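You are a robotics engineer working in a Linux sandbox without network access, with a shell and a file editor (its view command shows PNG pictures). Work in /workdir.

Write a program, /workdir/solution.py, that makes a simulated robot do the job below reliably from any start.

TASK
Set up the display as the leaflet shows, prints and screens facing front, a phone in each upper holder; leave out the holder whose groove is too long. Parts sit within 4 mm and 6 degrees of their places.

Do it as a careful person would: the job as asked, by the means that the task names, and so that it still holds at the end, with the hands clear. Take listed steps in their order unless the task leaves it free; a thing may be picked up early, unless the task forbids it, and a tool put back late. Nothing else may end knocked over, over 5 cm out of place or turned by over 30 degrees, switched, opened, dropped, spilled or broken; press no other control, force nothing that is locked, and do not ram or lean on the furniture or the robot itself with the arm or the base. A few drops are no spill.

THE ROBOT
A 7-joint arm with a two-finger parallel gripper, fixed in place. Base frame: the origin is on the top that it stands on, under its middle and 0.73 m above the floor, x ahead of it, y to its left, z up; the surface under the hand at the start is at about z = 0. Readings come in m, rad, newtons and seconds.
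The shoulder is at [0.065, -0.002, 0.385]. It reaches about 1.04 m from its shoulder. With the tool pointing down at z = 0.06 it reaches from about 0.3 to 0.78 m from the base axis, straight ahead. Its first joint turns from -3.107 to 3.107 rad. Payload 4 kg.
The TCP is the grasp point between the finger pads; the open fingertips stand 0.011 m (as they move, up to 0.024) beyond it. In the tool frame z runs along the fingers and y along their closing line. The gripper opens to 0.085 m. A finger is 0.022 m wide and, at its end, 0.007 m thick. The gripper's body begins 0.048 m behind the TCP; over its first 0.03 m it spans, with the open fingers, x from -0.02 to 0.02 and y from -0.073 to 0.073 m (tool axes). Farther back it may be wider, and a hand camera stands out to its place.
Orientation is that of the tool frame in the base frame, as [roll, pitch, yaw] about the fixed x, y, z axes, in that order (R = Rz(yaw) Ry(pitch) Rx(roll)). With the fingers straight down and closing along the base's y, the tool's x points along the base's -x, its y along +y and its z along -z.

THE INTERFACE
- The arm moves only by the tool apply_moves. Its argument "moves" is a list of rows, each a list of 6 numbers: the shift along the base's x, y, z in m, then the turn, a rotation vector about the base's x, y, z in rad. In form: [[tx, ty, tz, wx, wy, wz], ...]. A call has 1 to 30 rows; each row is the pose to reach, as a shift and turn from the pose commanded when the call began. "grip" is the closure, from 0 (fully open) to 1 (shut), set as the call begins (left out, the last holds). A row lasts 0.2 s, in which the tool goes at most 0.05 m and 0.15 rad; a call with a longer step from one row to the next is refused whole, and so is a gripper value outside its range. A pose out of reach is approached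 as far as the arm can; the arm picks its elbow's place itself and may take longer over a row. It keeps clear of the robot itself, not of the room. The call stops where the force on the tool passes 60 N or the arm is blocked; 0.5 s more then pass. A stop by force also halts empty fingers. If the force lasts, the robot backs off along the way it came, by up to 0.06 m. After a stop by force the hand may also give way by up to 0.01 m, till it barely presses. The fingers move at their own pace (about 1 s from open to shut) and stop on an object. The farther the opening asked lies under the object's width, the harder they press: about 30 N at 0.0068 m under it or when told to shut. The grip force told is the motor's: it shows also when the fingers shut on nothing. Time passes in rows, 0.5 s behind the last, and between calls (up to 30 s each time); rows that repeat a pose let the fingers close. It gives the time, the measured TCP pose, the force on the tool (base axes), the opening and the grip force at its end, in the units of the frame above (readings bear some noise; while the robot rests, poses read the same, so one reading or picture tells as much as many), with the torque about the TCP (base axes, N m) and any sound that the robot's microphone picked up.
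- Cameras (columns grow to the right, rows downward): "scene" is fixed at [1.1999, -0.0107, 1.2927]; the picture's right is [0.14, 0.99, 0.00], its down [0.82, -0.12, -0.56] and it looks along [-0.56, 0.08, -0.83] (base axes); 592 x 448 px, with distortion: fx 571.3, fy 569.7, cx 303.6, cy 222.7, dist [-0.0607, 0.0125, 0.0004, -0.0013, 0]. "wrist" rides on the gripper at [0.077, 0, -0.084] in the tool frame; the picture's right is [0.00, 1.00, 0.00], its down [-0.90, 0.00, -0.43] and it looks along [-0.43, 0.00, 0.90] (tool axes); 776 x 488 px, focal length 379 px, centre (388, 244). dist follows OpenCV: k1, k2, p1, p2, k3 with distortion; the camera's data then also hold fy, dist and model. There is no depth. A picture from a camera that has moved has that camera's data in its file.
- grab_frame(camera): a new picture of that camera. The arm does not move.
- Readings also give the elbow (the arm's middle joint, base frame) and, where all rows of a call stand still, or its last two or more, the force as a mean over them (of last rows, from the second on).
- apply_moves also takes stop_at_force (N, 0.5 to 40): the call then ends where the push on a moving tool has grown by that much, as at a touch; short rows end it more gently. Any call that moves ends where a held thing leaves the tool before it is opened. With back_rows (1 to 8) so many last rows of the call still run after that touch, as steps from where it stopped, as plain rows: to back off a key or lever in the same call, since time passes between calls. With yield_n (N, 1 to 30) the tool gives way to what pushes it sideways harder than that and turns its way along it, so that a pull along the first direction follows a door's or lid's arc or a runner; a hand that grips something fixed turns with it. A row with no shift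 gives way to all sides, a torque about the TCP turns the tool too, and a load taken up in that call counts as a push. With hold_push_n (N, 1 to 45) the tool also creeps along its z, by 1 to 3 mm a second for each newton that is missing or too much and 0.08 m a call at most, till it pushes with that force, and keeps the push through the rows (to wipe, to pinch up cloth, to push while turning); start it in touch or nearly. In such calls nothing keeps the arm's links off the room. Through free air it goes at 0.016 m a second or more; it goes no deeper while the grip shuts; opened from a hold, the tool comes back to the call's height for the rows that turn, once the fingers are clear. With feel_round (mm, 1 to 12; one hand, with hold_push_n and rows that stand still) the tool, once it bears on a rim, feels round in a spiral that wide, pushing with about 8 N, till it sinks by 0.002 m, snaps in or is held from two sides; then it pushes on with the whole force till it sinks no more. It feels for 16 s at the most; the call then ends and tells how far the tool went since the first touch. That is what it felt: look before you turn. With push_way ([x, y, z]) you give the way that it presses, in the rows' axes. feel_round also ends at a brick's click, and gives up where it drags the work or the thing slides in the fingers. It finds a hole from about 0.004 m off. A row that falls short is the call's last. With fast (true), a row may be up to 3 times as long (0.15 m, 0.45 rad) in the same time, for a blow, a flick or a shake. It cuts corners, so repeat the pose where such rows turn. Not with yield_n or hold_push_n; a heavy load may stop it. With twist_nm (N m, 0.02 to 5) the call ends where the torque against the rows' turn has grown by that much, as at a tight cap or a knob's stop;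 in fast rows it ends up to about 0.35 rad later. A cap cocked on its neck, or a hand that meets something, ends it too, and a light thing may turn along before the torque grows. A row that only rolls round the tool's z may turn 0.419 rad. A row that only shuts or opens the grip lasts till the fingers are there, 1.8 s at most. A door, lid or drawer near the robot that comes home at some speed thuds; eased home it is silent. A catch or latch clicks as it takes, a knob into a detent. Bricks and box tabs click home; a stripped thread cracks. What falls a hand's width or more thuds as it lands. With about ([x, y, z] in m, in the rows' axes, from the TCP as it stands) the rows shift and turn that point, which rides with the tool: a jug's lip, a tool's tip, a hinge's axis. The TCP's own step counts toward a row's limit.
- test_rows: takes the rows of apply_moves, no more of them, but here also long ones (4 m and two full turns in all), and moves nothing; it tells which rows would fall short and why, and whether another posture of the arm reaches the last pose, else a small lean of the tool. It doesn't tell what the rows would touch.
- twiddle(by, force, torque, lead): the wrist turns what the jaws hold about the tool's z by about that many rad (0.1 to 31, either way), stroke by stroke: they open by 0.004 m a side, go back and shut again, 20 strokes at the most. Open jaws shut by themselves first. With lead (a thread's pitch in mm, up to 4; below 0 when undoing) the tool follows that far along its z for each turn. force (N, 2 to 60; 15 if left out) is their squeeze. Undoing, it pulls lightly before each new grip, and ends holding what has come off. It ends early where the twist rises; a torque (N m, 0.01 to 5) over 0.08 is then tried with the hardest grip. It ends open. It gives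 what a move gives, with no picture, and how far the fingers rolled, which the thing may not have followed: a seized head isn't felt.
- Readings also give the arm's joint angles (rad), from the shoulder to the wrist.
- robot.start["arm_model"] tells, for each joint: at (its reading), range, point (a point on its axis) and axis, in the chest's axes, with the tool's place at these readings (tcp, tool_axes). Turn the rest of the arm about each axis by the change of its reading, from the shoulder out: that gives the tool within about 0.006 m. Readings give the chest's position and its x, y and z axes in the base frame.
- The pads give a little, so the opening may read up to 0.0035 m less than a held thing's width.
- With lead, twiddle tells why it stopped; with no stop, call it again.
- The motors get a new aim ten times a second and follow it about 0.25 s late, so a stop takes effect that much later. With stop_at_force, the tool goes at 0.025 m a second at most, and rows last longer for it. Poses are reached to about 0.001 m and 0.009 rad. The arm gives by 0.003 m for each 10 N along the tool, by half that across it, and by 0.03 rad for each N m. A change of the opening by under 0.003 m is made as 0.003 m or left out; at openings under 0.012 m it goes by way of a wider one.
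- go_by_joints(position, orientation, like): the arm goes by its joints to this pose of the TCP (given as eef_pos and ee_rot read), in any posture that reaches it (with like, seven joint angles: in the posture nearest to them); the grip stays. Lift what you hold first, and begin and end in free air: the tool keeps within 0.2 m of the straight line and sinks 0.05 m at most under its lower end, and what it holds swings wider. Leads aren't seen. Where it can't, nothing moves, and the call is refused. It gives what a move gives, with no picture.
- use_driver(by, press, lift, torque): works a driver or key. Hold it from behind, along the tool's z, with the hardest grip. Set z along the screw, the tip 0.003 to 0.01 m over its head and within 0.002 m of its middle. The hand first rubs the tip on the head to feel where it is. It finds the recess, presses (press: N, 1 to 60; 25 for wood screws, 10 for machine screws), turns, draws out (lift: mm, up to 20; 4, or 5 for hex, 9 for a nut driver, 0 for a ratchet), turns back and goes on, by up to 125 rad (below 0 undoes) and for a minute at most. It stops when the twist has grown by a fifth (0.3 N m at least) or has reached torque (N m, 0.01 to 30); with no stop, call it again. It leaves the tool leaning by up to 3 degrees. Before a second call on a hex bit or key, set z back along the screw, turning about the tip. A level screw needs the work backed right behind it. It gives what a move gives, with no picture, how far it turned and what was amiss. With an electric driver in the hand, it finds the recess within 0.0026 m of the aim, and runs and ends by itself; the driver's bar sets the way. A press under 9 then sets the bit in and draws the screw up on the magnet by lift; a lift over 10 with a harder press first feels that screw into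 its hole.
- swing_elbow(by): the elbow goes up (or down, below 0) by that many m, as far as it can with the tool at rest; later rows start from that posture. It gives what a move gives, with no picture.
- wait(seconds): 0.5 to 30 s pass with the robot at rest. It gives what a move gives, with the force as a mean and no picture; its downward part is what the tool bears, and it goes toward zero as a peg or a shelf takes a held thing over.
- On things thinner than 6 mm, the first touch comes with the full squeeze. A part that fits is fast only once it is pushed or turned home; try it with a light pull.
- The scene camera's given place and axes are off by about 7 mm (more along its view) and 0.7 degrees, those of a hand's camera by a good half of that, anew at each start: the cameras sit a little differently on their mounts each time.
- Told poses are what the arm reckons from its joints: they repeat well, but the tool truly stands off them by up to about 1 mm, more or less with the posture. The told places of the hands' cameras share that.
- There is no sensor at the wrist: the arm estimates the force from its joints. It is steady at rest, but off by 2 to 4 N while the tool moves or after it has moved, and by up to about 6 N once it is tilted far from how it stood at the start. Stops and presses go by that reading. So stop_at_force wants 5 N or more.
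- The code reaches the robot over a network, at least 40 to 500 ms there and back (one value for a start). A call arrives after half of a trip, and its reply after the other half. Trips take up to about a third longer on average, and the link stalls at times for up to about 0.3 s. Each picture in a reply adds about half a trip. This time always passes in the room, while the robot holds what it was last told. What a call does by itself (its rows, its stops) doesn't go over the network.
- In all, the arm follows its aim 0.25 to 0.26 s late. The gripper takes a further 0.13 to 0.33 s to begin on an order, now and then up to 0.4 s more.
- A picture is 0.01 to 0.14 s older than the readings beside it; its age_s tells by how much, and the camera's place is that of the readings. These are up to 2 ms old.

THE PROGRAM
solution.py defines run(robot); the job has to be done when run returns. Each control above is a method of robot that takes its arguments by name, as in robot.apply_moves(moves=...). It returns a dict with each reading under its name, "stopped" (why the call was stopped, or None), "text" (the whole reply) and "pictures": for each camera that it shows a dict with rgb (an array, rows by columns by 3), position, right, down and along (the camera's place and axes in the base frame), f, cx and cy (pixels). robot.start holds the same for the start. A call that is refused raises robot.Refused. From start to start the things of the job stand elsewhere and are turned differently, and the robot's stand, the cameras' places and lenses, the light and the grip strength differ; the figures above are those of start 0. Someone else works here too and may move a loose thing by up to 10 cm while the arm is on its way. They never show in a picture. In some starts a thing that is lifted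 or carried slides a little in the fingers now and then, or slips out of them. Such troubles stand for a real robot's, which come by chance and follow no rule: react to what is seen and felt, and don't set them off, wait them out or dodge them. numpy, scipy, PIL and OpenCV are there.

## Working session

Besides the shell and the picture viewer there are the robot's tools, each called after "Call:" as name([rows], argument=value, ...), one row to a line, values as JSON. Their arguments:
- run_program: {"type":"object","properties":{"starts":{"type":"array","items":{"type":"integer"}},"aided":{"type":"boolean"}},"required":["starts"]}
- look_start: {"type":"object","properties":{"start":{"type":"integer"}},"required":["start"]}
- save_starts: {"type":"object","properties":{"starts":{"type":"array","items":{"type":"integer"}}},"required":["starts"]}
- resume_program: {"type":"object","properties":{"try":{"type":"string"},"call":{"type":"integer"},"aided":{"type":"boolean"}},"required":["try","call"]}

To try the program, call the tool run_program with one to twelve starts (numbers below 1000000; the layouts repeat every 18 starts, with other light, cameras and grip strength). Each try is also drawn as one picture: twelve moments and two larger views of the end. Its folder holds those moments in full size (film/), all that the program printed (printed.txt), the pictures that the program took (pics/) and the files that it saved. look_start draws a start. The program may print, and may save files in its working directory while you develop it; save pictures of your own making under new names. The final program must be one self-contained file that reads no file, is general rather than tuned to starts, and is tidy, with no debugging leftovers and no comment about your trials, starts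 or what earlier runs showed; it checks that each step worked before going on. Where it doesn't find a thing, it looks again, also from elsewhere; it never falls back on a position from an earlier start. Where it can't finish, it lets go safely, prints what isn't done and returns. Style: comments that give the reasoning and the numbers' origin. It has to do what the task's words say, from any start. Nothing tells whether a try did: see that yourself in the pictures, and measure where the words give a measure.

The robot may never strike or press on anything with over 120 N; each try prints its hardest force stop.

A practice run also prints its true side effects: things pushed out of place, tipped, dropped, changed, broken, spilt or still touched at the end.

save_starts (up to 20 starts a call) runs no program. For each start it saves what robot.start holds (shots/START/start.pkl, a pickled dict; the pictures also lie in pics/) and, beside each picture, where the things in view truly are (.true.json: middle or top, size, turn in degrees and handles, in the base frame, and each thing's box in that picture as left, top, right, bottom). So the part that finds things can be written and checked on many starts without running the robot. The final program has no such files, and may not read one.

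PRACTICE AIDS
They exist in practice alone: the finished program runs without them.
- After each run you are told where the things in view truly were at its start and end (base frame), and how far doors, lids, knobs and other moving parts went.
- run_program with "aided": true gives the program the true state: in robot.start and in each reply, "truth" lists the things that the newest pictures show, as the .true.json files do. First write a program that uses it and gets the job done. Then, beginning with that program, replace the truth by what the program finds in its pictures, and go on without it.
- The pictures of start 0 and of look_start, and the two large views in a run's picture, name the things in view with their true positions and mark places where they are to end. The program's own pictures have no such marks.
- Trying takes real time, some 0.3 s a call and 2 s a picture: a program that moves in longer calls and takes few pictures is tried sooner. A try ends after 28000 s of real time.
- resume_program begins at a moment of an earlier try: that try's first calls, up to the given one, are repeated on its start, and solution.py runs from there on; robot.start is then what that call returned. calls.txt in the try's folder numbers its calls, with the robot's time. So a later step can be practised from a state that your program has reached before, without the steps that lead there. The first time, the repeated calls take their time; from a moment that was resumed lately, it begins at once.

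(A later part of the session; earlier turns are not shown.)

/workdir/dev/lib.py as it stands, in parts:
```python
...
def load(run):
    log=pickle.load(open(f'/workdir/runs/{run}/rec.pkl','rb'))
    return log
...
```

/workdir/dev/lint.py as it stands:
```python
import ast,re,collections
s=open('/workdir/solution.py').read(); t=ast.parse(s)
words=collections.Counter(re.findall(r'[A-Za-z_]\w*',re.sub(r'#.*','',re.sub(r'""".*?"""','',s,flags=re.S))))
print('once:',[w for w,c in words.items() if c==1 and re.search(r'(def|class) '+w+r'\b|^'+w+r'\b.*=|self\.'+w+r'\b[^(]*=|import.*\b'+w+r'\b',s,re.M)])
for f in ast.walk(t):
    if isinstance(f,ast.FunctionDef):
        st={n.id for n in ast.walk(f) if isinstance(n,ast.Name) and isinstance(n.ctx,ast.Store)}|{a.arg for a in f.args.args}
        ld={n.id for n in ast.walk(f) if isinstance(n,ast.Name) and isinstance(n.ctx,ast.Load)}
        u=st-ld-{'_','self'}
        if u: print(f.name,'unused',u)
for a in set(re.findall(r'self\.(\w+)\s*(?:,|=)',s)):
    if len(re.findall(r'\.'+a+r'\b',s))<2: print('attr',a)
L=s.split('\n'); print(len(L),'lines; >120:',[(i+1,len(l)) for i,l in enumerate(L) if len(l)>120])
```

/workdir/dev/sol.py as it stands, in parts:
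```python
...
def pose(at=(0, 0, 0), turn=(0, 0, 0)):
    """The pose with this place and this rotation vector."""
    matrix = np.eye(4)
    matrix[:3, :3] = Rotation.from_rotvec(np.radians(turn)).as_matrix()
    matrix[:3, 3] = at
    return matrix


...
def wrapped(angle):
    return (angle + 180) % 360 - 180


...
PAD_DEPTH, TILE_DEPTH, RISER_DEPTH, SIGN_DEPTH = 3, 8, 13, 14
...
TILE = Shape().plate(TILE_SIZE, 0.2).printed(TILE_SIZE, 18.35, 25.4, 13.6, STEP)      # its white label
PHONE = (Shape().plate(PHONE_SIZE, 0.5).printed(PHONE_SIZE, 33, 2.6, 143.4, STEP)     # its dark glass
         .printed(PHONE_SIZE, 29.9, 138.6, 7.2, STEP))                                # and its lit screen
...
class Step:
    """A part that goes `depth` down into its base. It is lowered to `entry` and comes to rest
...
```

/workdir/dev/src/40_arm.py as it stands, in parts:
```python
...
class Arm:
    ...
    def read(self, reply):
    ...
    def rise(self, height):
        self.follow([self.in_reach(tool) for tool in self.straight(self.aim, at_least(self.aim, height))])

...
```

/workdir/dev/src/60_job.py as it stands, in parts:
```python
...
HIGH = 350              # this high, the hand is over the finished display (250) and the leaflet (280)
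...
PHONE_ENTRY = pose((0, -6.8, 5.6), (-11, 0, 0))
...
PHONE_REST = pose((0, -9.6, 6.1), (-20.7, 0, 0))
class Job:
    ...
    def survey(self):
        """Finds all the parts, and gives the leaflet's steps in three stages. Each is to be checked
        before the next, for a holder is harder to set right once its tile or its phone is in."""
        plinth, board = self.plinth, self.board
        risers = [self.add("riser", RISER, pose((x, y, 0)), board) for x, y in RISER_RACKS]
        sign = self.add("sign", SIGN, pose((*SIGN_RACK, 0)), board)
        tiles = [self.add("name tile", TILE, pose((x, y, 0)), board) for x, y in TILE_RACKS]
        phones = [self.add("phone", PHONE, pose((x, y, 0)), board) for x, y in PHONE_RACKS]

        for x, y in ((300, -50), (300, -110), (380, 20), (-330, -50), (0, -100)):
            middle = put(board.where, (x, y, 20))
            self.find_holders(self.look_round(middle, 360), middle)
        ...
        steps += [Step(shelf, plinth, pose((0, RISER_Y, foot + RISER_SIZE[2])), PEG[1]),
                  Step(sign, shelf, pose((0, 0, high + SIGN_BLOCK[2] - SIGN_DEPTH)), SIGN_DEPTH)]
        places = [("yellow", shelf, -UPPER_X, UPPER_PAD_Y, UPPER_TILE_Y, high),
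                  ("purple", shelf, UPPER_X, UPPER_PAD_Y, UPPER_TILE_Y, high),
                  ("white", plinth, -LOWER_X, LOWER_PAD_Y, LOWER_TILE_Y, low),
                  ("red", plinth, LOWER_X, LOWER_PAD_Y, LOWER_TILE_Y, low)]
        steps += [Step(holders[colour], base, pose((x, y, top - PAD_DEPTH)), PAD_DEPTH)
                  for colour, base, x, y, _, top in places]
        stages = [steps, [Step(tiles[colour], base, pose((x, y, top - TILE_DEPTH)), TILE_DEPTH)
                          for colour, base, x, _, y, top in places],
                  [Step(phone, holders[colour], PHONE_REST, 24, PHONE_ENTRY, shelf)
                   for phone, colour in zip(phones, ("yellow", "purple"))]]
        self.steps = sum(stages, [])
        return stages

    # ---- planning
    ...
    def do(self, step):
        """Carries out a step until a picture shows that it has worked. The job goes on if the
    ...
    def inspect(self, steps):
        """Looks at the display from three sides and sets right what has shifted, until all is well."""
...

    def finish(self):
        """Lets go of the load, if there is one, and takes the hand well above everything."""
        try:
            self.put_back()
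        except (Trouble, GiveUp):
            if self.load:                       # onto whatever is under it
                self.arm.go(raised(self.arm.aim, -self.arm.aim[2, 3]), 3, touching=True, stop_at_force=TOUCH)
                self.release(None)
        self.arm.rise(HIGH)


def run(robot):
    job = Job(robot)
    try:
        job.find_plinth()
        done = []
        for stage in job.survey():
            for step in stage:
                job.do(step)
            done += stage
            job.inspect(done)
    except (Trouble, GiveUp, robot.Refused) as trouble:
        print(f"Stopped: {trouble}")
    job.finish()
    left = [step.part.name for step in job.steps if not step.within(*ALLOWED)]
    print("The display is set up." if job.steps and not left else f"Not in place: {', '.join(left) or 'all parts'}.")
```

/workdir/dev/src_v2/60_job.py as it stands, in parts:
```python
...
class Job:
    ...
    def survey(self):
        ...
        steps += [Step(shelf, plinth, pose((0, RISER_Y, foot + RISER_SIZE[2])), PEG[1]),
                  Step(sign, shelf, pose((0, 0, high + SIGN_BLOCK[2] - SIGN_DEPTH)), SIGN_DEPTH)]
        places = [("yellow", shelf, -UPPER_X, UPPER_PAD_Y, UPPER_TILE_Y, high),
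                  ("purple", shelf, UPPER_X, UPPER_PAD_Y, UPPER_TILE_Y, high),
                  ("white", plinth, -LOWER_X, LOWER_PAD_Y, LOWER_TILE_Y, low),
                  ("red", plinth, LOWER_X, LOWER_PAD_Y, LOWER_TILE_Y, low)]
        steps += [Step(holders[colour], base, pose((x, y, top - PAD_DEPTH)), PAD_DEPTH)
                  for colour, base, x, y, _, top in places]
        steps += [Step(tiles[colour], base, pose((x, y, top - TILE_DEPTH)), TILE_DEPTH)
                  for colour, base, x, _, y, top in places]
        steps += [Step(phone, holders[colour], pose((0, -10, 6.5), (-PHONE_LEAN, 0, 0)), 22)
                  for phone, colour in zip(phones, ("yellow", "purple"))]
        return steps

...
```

View /workdir/runs/047_start129/film.png

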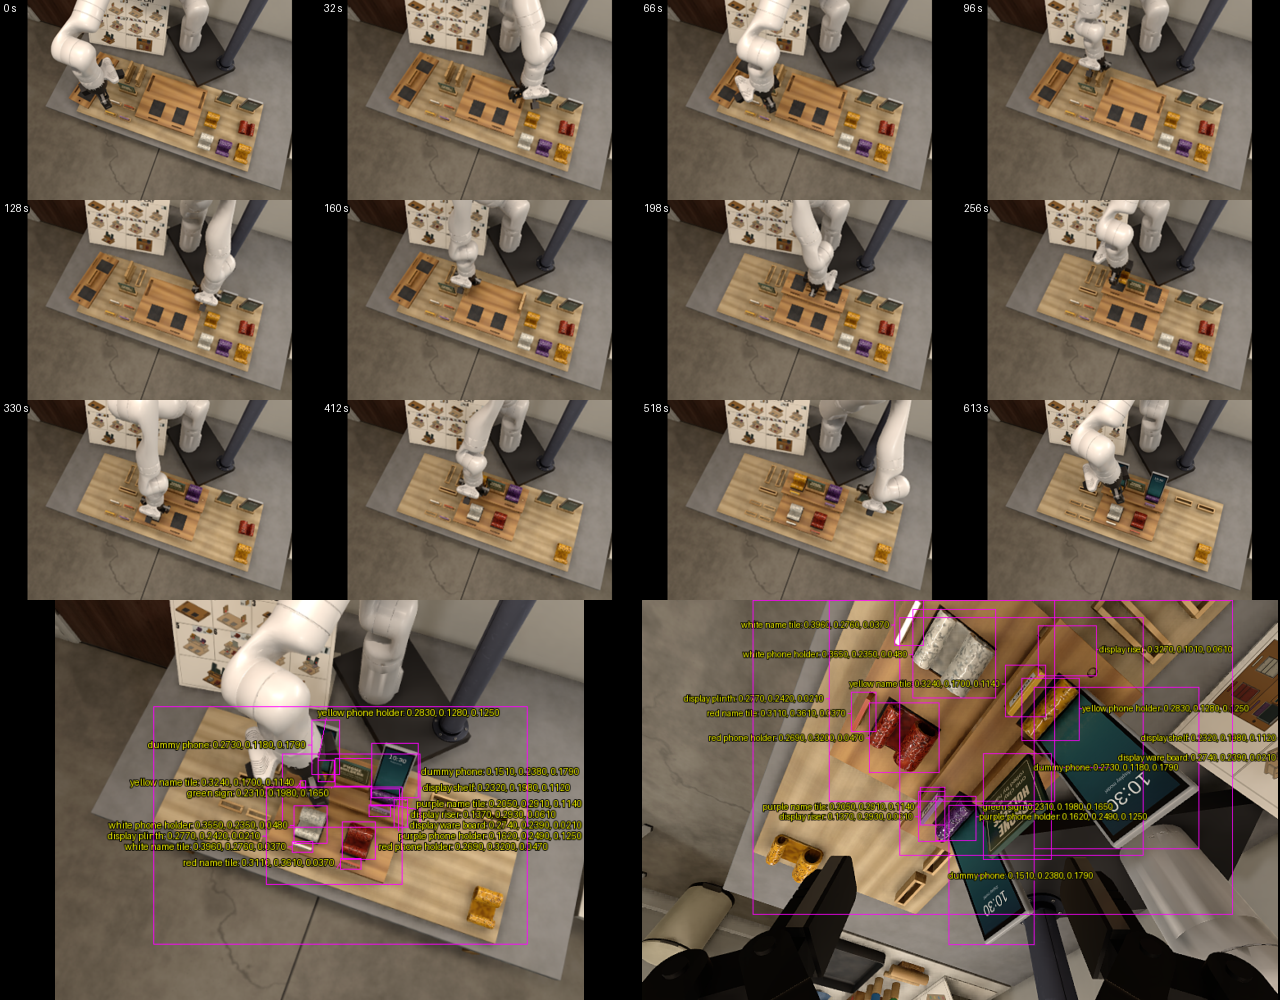

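```bash
cd /workdir/dev; grep -n "purple holder\|down\|grasp" ../runs/047_start133/notes.txt | grep -v " holder purple\| fit " | cut -d: -f2- | awk '$1>130' | cut -c1-150; python3 - <<'E'
from lib import *
log=load('047_start133'); last=None
for i,(n,k,r) in enumerate(log):
    for t in r.get('truth') or []:
        if t['name']=='purple phone holder':
            s=(t['centre'],t['yaw'],t['tilt'])
            if s!=last and i>135: print(i,n,s)
            last=s
E
```

```text
132 held purple holder [-0.27 0.29 0.18 0.04 0.10 0.23] 0.65 232
135 held purple holder [-0.61 0.06 -0.35 -0.01 0.15 0.29] 0.72 233
137 held purple holder [-0.86 -0.04 -0.30 -0.07 0.10 0.29] 0.71 233
139 down [0.00 0.00 0.00] [0.32 -0.49 0.47] [-0.24 -0.17 0.26] [-1.70 -0.50 3.50]
143 rests purple holder [-0.46 -0.37 -0.03 0.01 -0.00 0.83] [0.60 0.83]
143 grasp white holder 0.00 [0.00 10.0 25.5] -90.00 0.00
158 down [0.00 0.00 0.00] [0.16 0.12 -0.01] [0.15 0.02 0.13] [-1.20 -0.90 2.20]
162 grasp red holder 0.00 [0.00 10.0 25.5] -90.00 0.00
177 down [0.00 0.00 0.00] [-0.31 -0.73 0.13] [-0.06 0.04 -0.08] [-1.30 -0.90 2.40]
187 rests purple holder [0.31 0.15 0.05 0.01 -0.00 0.36] [0.34 0.36]
187 grasp yellow name tile 0.00 [0.00 0.00 37.0] -90.00 0.00
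201 down [0.00 0.00 0.00] [-0.09 -0.45 0.07] [-0.10 0.06 0.12] [-1.60 -0.40 2.70]
205 grasp purple name tile 0.00 [0.00 0.00 37.0] -90.00 0.00
220 down [0.00 0.00 0.00] [-0.36 -0.02 -0.27] [-0.04 0.09 0.23] [-0.10 -0.90 1.50]
224 grasp white name tile 0.00 [0.00 0.00 37.0] -90.00 0.00
239 down [0.00 0.00 0.00] [-0.04 0.11 0.25] [0.18 -0.20 0.26] [-1.60 -1.70 2.20]
243 grasp red name tile 0.62 [0.00 0.00 37.0] -90.00 0.00
257 down [0.00 0.00 0.00] [0.01 0.30 0.02] [0.05 0.15 0.21] [-2.70 0.40 1.40]
267 rests purple holder [0.25 -5.42 0.01 0.00 0.00 -0.88] [5.43 0.88]
267 grasp purple holder 6.13 [0.00 20.0 26.5] -90.00 0.00
279 rests purple holder [0.21 0.29 0.01 0.00 -0.00 0.02] [0.35 0.02]
285 rests purple holder [0.09 0.50 0.06 0.01 -0.00 0.37] [0.51 0.37]
285 grasp phone 0.46 [-0.00 0.05 129.6] -90.00 6.00
302 down [0.00 0.00 0.00] [-0.31 -0.34 -0.09] [0.05 -0.01 0.30] [-1.40 -0.30 1.10]
307 grasp phone 0.48 [-0.00 0.09 129.6] -90.00 12.00
324 down [0.00 0.00 0.00] [-0.25 -0.46 -0.90] [-0.09 0.04 0.02] [-1.00 -2.30 2.60]
335 rests purple holder [-0.80 3.63 0.06 -0.47 -0.46 1.73] [4.44 1.85]
335 grasp phone 1.08 [-0.00 0.14 129.6] -90.00 18.00
346 rests purple holder [0.37 -0.68 0.01 -0.00 0.00 -0.87] [0.78 0.87]
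352 rests purple holder [-0.24 0.44 0.02 -0.00 -0.00 -0.13] [0.50 0.13]
136 apply_moves ([0.216, 0.232, 0.138], 44.0, 1)
138 apply_moves ([0.216, 0.232, 0.13], 45.0, 1)
139 apply_moves ([0.217, 0.232, 0.125], 45.0, 0)
201 apply_moves ([0.222, 0.237, 0.125], 44.0, 1)
273 apply_moves ([0.221, 0.238, 0.125], 44.0, 1)
275 apply_moves ([0.217, 0.232, 0.126], 44.0, 1)
276 apply_moves ([0.217, 0.232, 0.125], 45.0, 0)
301 apply_moves ([0.214, 0.229, 0.125], 44.0, 0)
302 apply_moves ([0.215, 0.229, 0.125], 44.0, 0)
303 apply_moves ([0.214, 0.229, 0.125], 44.0, 0)
323 apply_moves ([0.215, 0.23, 0.125], 45.0, 0)
342 apply_moves ([0.217, 0.233, 0.125], 44.0, 0)
```

```bash
cd /workdir/dev; python3 - <<'E'
from lib import *
for s in range(124,136):
    log=load(f'047_start{s}'); r=[r for n,k,r in log if 'eef_pos' in r][-1]
    f=max(norm(r['force']) for n,k,r in log if 'force' in r)
    print(s,np.round(r['eef_pos'],3),round(f,1),end=' | ')
E
```

```text
124 [0.33 0.23 0.36] 7.2 | 125 [ 0.29 -0.19  0.35] 4.5 | 126 [0.38 0.21 0.35] 6.6 | 127 [0.33 0.23 0.35] 8.7 | 128 [0.42 0.17 0.35] 4.3 | 129 [0.33 0.23 0.35] 4.4 | 130 [ 0.31 -0.14  0.36] 3.5 | 131 [ 0.31 -0.07  0.35] 5.4 | 132 [0.39 0.21 0.35] 5.5 | 133 [0.39 0.2  0.36] 6.5 | 134 [0.39 0.2  0.36] 4.6 | 135 [ 0.29 -0.18  0.35] 4.6 | 
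```

```bash
cd /workdir/dev; ls ../runs | cut -d_ -f1 | uniq -c | tr '\n' ' ' | tr -s ' '; echo; for d in ../runs/03[3-9]_* ../runs/040_* ../runs/046_*; do [ -f $d/rec.pkl ] && python3 events.py $(basename $d) 2>/dev/null; done | python3 -c "
import sys,re,numpy as np
for l in sys.stdin:
    if l.startswith('=='): run=l.split()[1]
    elif 'MOVED' in l and 'plinth' not in l:
        a,b=[np.array(x.split(),float) for x in re.findall(r'\[(.*?)\]',l)]
        if np.linalg.norm(a-b)>12: print(run,l.strip()[:140])
"; du -sh ../runs; df -h /workdir | tail -1
```

```text
 1 002 1 003 1 004 1 005 2 006 1 007 1 008 3 009 1 010 1 011 2 012 1 013 1 014 6 015 6 016 1 017 1 018 1 019 1 020 1 021 1 022 1 023 4 024 2 025 6 026 1 027 6 028 2 029 2 030 1 031 1 032 6 033 3 034 4 035 1 036 1 037 1 038 2 039 12 040 6 041 5 042 3 043 4 044 3 045 12 046 12 047 
034_start53 68 MOVED display shelf [ 312. -493.   29.] 180.0 0 -> [ 265. -493.   29.] -180.0 0 hand at 272 97
035_start38 241 MOVED purple phone holder [252. 196. 125.] 45.0 0 -> [192. 148.  88.] 133.0 95 hand at 180 229
035_start38 242 MOVED purple phone holder [192. 148.  88.] 133.0 95 -> [140. 130.  15.] 111.0 162 hand at 229 300
9.4G	../runs
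/dev/vda        252G   12G   70G  15% /
```

```bash
cd /workdir/dev; cat > t45.py <<'E'
from lib import *
import glob,os,re
n=0
for d in sorted(glob.glob('/workdir/runs/0*_start*')):
    run=os.path.basename(d)
    if int(run[:3])<int(sys.argv[1]) or not os.path.exists(d+'/rec.pkl') or not os.path.exists(d+'/notes.txt'): continue
    N=open(d+'/notes.txt').read()
    if 'rests phone' not in N and 'rests red name' not in N: continue
    n+=1; log=load(run); last={}; G=[(int(a),b) for a,b in re.findall(r'^(\d+) grasp ([a-z ]*?) [\d-]',N,re.M)]
    for i,(nm,k,r) in enumerate(log):
        for t in r.get('truth') or []:
            if 'holder' not in t['name']: continue
            p=np.array(t['centre'])*1e3; o=last.get(t['name']); cur=([b for a,b in G if a<=i] or [''])[-1]
            if o is not None and cur.split()[:2]!=[t['name'].split()[0],'holder'] and o[2]>40 and (norm(p-o[:3])>1.9 or abs(wrapped(t['yaw']-o[3]))>1.5) and i-o[4]<4:
                e=np.array(r['eef_pos'])*1e3 if 'eef_pos' in r else p
                if norm(e-p)>125: print(run,i,t['name'][:7],(p-o[:3]).round(),t['yaw']-o[3],t['tilt'],'during',cur,round(norm(e-p)),k.get('stop_at_force'),k.get('grip'))
            last[t['name']]=np.r_[p,t['yaw'],i]
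print(n,'runs')
E
python3 t45.py 24
```

```text
028_start26 171 purple  [-5. -5.  0.] 1.0 0 during white holder 204 8 None
034_start53 492 purple  [-2.  0.  0.] 1.0 3 during phone 163 None None
035_start38 241 purple  [-60. -48. -37.] 88.0 95 during yellow name tile 229 8 None
035_start38 242 purple  [-52. -18. -73.] -22.0 162 during yellow name tile 300 None None
046_start122 213 purple  [-5. -5.  0.] 0.0 1 during yellow name tile 182 8 None
047_start133 201 purple  [5. 5. 0.] -1.0 1 during yellow name tile 178 8 None
047_start133 301 purple  [-3. -3.  0.] -1.0 0 during phone 204 8 None
63 runs
```

```bash
cd /workdir/dev; sed -n '199,204p' ../runs/047_start133/calls.txt | cut -c1-200; python3 - <<'E'
from lib import *
for run,c in (('047_start133',201),('046_start122',213)):
  log=load(run)
  for i in range(c-2,c+2):
    n,k,r=log[i]; print(i,n,{a:(len(b),np.round(b[-1],4)) if a=='moves' else b for a,b in k.items()},r.get('eef_pos'),r.get('force'),r.get('clock'),r.get('stopped'))
    print('    ',[(t['name'][:9],t['centre'],t['yaw'],t['tilt']) for t in r.get('truth') or [] if t['name'] in('purple phone holder','display shelf','yellow name tile')])
print([t for t in log[0][2]['truth'] if 'holder' in t['name']])
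E
```

```text
199 381.5 s grab_frame
200 382.9 s apply_moves
201 385.1 s apply_moves
202 386.2 s apply_moves
203 387.0 s apply_moves
204 389.0 s apply_moves
199 grab_frame {'camera': 'wrist'} None None None None
     [('display s', [0.285, 0.18, 0.112], 135.0, 0), ('yellow na', [0.378, 0.153, 0.131], 135.0, 0), ('purple ph', [0.217, 0.232, 0.125], 45.0, 0)]
200 apply_moves {'moves': (2, array([ 0.  , -0.  , -0.01, -0.  ,  0.  , -0.  ]))} [0.3773, 0.1522, 0.1468] [-2.0, -0.2, 0.8] 382.9 None
     [('display s', [0.285, 0.18, 0.112], 135.0, 0), ('yellow na', [0.378, 0.152, 0.125], 135.0, 0), ('purple ph', [0.217, 0.232, 0.125], 45.0, 0)]
201 apply_moves {'moves': (8, array([ 0.  ,  0.  , -0.01,  0.  ,  0.  ,  0.  ])), 'stop_at_force': 8} [0.3779, 0.1525, 0.1361] [-1.6, -0.4, 2.7] 385.1 None
     [('display s', [0.286, 0.18, 0.112], 135.0, 0), ('yellow na', [0.379, 0.153, 0.114], 135.0, 0), ('purple ph', [0.222, 0.237, 0.125], 44.0, 1)]
202 apply_moves {'moves': (1, array([ 0.,  0.,  0.,  0.,  0., -0.])), 'grip': 0.3764705882352941} [0.3774, 0.1523, 0.1357] [-1.7, -0.9, 0.9] 386.2 None
     [('display s', [0.286, 0.18, 0.112], 135.0, 0), ('yellow na', [0.378, 0.153, 0.114], 135.0, 0), ('purple ph', [0.222, 0.237, 0.125], 44.0, 1)]
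211 grab_frame {'camera': 'wrist'} None None None None
     [('display s', [0.232, 0.197, 0.112], 135.0, 0), ('yellow na', [0.325, 0.169, 0.132], 135.0, 0), ('purple ph', [0.163, 0.248, 0.125], 45.0, 0)]
212 apply_moves {'moves': (2, array([-0.  , -0.  , -0.01, -0.  ,  0.  , -0.  ]))} [0.3242, 0.1696, 0.1475] [-1.3, -0.5, 0.2] 431.5 None
     [('display s', [0.232, 0.197, 0.112], 135.0, 0), ('yellow na', [0.325, 0.17, 0.125], 135.0, 0), ('purple ph', [0.163, 0.248, 0.125], 45.0, 0)]
213 apply_moves {'moves': (8, array([ 0.  ,  0.  , -0.01,  0.  , -0.  ,  0.  ])), 'stop_at_force': 8} [0.3242, 0.1697, 0.1366] [-1.2, 0.2, 0.6] 433.7 None
     [('display s', [0.232, 0.197, 0.112], 135.0, 0), ('yellow na', [0.325, 0.17, 0.114], 135.0, 0), ('purple ph', [0.158, 0.243, 0.125], 45.0, 1)]
214 apply_moves {'moves': (1, array([0., 0., 0., 0., 0., 0.])), 'grip': 0.3764705882352941} [0.3242, 0.1696, 0.1366] [-1.2, 0.3, 0.4] 435.1 None
     [('display s', [0.232, 0.197, 0.112], 135.0, 0), ('yellow na', [0.325, 0.17, 0.114], 135.0, 0), ('purple ph', [0.158, 0.243, 0.125], 45.0, 1)]
[{'name': 'yellow phone holder', 'centre': [0.113, 0.396, 0.033], 'size': [0.074, 0.06, 0.041], 'yaw': 160.0, 'tilt': 0, 'foot_top_z': [0.012, 0.053]}, {'name': 'purple phone holder', 'centre': [0.138, 0.527, 0.033], 'size': [0.074, 0.06, 0.041], 'yaw': 45.0, 'tilt': 0, 'foot_top_z': [0.012, 0.053]}, {'name': 'white phone holder', 'centre': [0.201, 0.463, 0.033], 'size': [0.074, 0.06, 0.041], 'yaw': 45.0, 'tilt': 0, 'foot_top_z': [0.012, 0.053]}, {'name': 'red phone holder', 'centre': [-0.004, 0.513, 0.032], 'size': [0.073, 0.06, 0.041], 'yaw': 45.0, 'tilt': 0, 'foot_top_z': [0.012, 0.053]}]
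```

```bash
cd /workdir/dev; cat > ../solution.py <<'E'
def run(robot):
    def show(tag,r):
        print(tag,r['eef_pos'][2],r['force'],[(t['centre'],t['tilt']) for t in r.get('truth') or [] if t['name'] in('purple phone holder',)])
    for k in range(8):
        show(k,robot.apply_moves(moves=[[0,0,-0.0115/8,0,0,0]]))
    for k in range(6):
        show('up',robot.apply_moves(moves=[[0,0,0.003,0,0,0]]))
        show('dn',robot.apply_moves(moves=[[0,0,-0.0015,0,0,0],[0,0,-0.003,0,0,0]]))
E
```

```text
(no output)
```

Call:
resume_program(try="047_start133", call=200, aided=true)

```text
start 133: the program ran to its end; ended at 400 s after 20 calls; force stops 0; side effects: fair tile honey is still touched; picture: runs/048_start133/film.png
truly, at the start (base frame, m): display riser middle [0.454, -0.013, 0.057], turned 135.0 degrees; display riser middle [0.413, 0.028, 0.057], turned 135.0 degrees; display shelf middle [0.605, -0.022, 0.029], turned -135.0 degrees; green sign middle [0.502, 0.074, 0.062], turned 135.0 degrees; dummy phone middle [0.093, 0.327, 0.085], turned 135.0 degrees; yellow phone holder middle [0.194, 0.385, 0.033], turned 45.0 degrees; yellow name tile middle [0.626, 0.141, 0.027], turned 135.0 degrees; dummy phone middle [0.012, 0.408, 0.085], turned 135.0 degrees; purple phone holder middle [0.204, 0.504, 0.033], turned -128.0 degrees; purple name tile middle [0.573, 0.194, 0.027], turned 135.0 degrees; white phone holder middle [0.272, 0.463, 0.033], turned 45.0 degrees; white name tile middle [0.583, 0.098, 0.027], turned 135.0 degrees; red phone holder middle [0.072, 0.495, 0.032], turned 31.0 degrees; red name tile middle [0.53, 0.151, 0.027], turned 135.0 degrees; display plinth middle [0.33, 0.224, 0.021], turned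 135.0 degrees; display ware board middle [0.344, 0.238, 0.021], turned 135.0 degrees
truly, at the end (base frame, m): display riser middle [0.381, 0.084, 0.061], turned 135.0 degrees; display shelf middle [0.285, 0.18, 0.112], turned 135.0 degrees; green sign middle [0.285, 0.18, 0.165], turned 135.0 degrees; dummy phone middle [0.093, 0.327, 0.085], turned 135.0 degrees; yellow phone holder middle [0.337, 0.11, 0.125], turned 45.0 degrees; yellow name tile middle [0.378, 0.153, 0.114], turned 135.0 degrees; dummy phone middle [0.012, 0.408, 0.085], turned 135.0 degrees; purple phone holder middle [0.217, 0.232, 0.125], turned 45.0 degrees; purple name tile middle [0.573, 0.194, 0.027], turned 135.0 degrees; white phone holder middle [0.408, 0.217, 0.048], turned 45.0 degrees; white name tile middle [0.583, 0.098, 0.027], turned 135.0 degrees; red phone holder middle [0.323, 0.302, 0.047], turned 44.0 degrees; red name tile middle [0.53, 0.151, 0.027], turned 135.0 degrees; display plinth middle [0.33, 0.224, 0.021], turned 135.0 degrees; display ware board middle [0.344, 0.238, 0.021], turned 135.0 degrees; display leaflet middle [0.355, -0.248, 0.133], turned 144.0 degrees
0 0.1455 [-1.4, -0.6, 1.0] [([0.217, 0.232, 0.125], 0)]
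1 0.1443 [-2.2, 0.6, -0.7] [([0.217, 0.232, 0.125], 0)]
2 0.1431 [-1.8, 0.0, 1.2] [([0.217, 0.232, 0.125], 0)]
3 0.1411 [-1.8, -0.8, 0.6] [([0.217, 0.232, 0.125], 0)]
4 0.1398 [-0.4, 0.2, 0.4] [([0.217, 0.232, 0.125], 0)]
5 0.1387 [-0.8, -1.1, 2.3] [([0.217, 0.232, 0.125], 0)]
6 0.1375 [-0.8, -0.3, 2.9] [([0.217, 0.232, 0.125], 0)]
7 0.1361 [-0.1, -0.4, 3.3] [([0.217, 0.232, 0.125], 0)]
up 0.1391 [-1.4, -0.7, 0.5] [([0.217, 0.232, 0.125], 0)]
dn 0.1363 [-1.6, -1.0, 0.2] [([0.217, 0.232, 0.125], 0)]
up 0.1391 [-1.3, 0.3, -1.3] [([0.217, 0.232, 0.125], 0)]
dn 0.136 [-0.6, -0.2, 2.5] [([0.217, 0.232, 0.125], 0)]
up 0.1387 [-1.6, -2.6, 0.7] [([0.217, 0.232, 0.125], 0)]
dn 0.1361 [-1.1, -0.9, 3.1] [([0.217, 0.232, 0.125], 0)]
up 0.1384 [0.7, -2.6, 0.9] [([0.217, 0.232, 0.125], 0)]
dn 0.1361 [-1.2, -1.6, 0.0] [([0.217, 0.232, 0.125], 0)]
up 0.1383 [-1.9, -0.4, -1.0] [([0.217, 0.232, 0.125], 0)]
dn 0.1359 [-2.8, 0.5, -0.5] [([0.217, 0.232, 0.125], 0)]
up 0.1383 [0.1, -2.4, -1.4] [([0.217, 0.232, 0.125], 0)]
dn 0.1362 [-0.5, 0.6, 0.1] [([0.217, 0.232, 0.125], 0)]
```

```bash
cd /workdir/dev; cat > ../solution.py <<'E'
import numpy as np
def run(robot):
    last={}
    def show(tag,r):
        for t in r.get('truth') or []:
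            if 'holder' in t['name']:
                p=np.array(t['centre'])*1e3
                if t['name'] in last and np.linalg.norm(p-last[t['name']])>1.5: print(tag,t['name'][:6],p-last[t['name']],r['force'])
                last[t['name']]=p
        return np.array(r['force'])
    show('in',robot.apply_moves(moves=[[0,0,-0.001*k,0,0,0] for k in range(1,8)]))
    for a in (0.0005,0.001,0.002):
        for k in range(10):
            d=np.array([1,1,0])*a/2**.5
            f=show(f'rub{a} {k}',robot.apply_moves(moves=[[*(s*d),0,0,0] for s in (1,1,0,-1,-1,0)*3]))
        print('rub',a,f)
    show('in',robot.apply_moves(moves=[[0,0,-0.001*k,0,0,0] for k in range(1,3)]))
    for a in (0.0025,0.0035,0.005):
        for k in range(10):
            f=show(f'press{a} {k}',robot.apply_moves(moves=[[0,0,-s*a,0,0,0] for s in (.5,1,1,1,.5,0)*3]))
        print('press',a,f)
E
```

```text
(no output)
```

Call:
resume_program(try="047_start133", call=200, aided=true)

```text
start 133: the program ran to its end; ended at 638 s after 62 calls; force stops 0; side effects: fair tile honey is still touched; picture: runs/049_start133/film.png
truly, at the start (base frame, m): display riser middle [0.454, -0.013, 0.057], turned 135.0 degrees; display riser middle [0.413, 0.028, 0.057], turned 135.0 degrees; display shelf middle [0.605, -0.022, 0.029], turned -135.0 degrees; green sign middle [0.502, 0.074, 0.062], turned 135.0 degrees; dummy phone middle [0.093, 0.327, 0.085], turned 135.0 degrees; yellow phone holder middle [0.194, 0.385, 0.033], turned 45.0 degrees; yellow name tile middle [0.626, 0.141, 0.027], turned 135.0 degrees; dummy phone middle [0.012, 0.408, 0.085], turned 135.0 degrees; purple phone holder middle [0.204, 0.504, 0.033], turned -128.0 degrees; purple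 name tile middle [0.573, 0.194, 0.027], turned 135.0 degrees; white phone holder middle [0.272, 0.463, 0.033], turned 45.0 degrees; white name tile middle [0.583, 0.098, 0.027], turned 135.0 degrees; red phone holder middle [0.072, 0.495, 0.032], turned 31.0 degrees; red name tile middle [0.53, 0.151, 0.027], turned 135.0 degrees; display plinth middle [0.33, 0.224, 0.021], turned 135.0 degrees; display ware board middle [0.344, 0.238, 0.021], turned 135.0 degrees
truly, at the end (base frame, m): display riser middle [0.382, 0.084, 0.061], turned 135.0 degrees; display shelf middle [0.286, 0.18, 0.112], turned 135.0 degrees; green sign middle [0.286, 0.18, 0.165], turned 135.0 degrees; dummy phone middle [0.093, 0.327, 0.085], turned 135.0 degrees; yellow phone holder middle [0.338, 0.11, 0.125], turned 45.0 degrees; yellow name tile middle [0.379, 0.153, 0.116], turned 135.0 degrees; dummy phone middle [0.012, 0.408, 0.085], turned 135.0 degrees; purple phone holder middle [0.215, 0.229, 0.125], turned 44.0 degrees; purple name tile middle [0.573, 0.194, 0.027], turned 135.0 degrees; white phone holder middle [0.408, 0.217, 0.048], turned 45.0 degrees; white name tile middle [0.583, 0.098, 0.027], turned 135.0 degrees; red phone holder middle [0.323, 0.302, 0.047], turned 44.0 degrees; red name tile middle [0.53, 0.151, 0.027], turned 135.0 degrees; display plinth middle [0.33, 0.224, 0.021], turned 135.0 degrees; display ware board middle [0.344, 0.238, 0.021], turned 135.0 degrees; display leaflet middle [0.355, -0.248, 0.133], turned 144.0 degrees
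rub 0.0005 [-0.1  0.  -0.5]
rub 0.001 [-2.1 -1.1  1. ]
rub0.002 4 purple [-3. -3.  0.] [-0.6, -1.2, 0.8]
rub 0.002 [-1.1  0.7 -0.3]
press 0.0025 [-0.5  0.8 -0.7]
press 0.0035 [ 0.6 -0.4 -0.3]
press 0.005 [-0.5 -1.3 -0.3]
```

```bash
cd /workdir/dev; python3 - <<'E'
def sub(f,pairs):
    p='src/'+f; s=open(p).read()
    for a,b in pairs:
        assert s.count(a)==1,(f,a,s.count(a))
        s=s.replace(a,b)
    open(p,'w').write(s)
sub('60_job.py',[
('''        """Finds all the parts, and gives the leaflet's steps in three stages. Each is to be checked
        before the next, for a holder is harder to set right once its tile or its phone is in."""
''','''        """Finds all the parts, and lists the leaflet's steps."""
'''),
('''        stages = [steps, [Step(tiles[colour], base, pose((x, y, top - TILE_DEPTH)), TILE_DEPTH)
                          for colour, base, x, _, y, top in places],
                  [Step(phone, holders[colour], PHONE_REST, 24, PHONE_ENTRY, shelf)
                   for phone, colour in zip(phones, ("yellow", "purple"))]]
        self.steps = sum(stages, [])
        return stages
''','''        steps += [Step(tiles[colour], base, pose((x, y, top - TILE_DEPTH)), TILE_DEPTH)
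                  for colour, base, x, _, y, top in places]
        self.steps = steps + [Step(phone, holders[colour], PHONE_REST, 24, PHONE_ENTRY, shelf)
                              for phone, colour in zip(phones, ("yellow", "purple"))]
'''),
('''    def finish(self):
''','''    def build(self):
        """Works through the steps. What lands on the shelf may jolt a holder there, which is harder
        to set right once its tile or its phone is in; so all is checked before each of those."""
        for count, step in enumerate(self.steps):
            if step.part.shape in (TILE, PHONE) and step.deck is not self.plinth:
                self.inspect(self.steps[:count])
            self.do(step)
        self.inspect(self.steps)

    def finish(self):
'''),
('''        self.arm.rise(HIGH)

''','''        self.arm.rise(HIGH + 100)

'''),
('''        done = []
        for stage in job.survey():
            for step in stage:
                job.do(step)
            done += stage
            job.inspect(done)
''','''        job.survey()
        job.build()
''')])
E
python3 build.py; python3 lint.py; python3 build.py hook.py
```

```text
once: ['run']
1817 lines; >120: []
```

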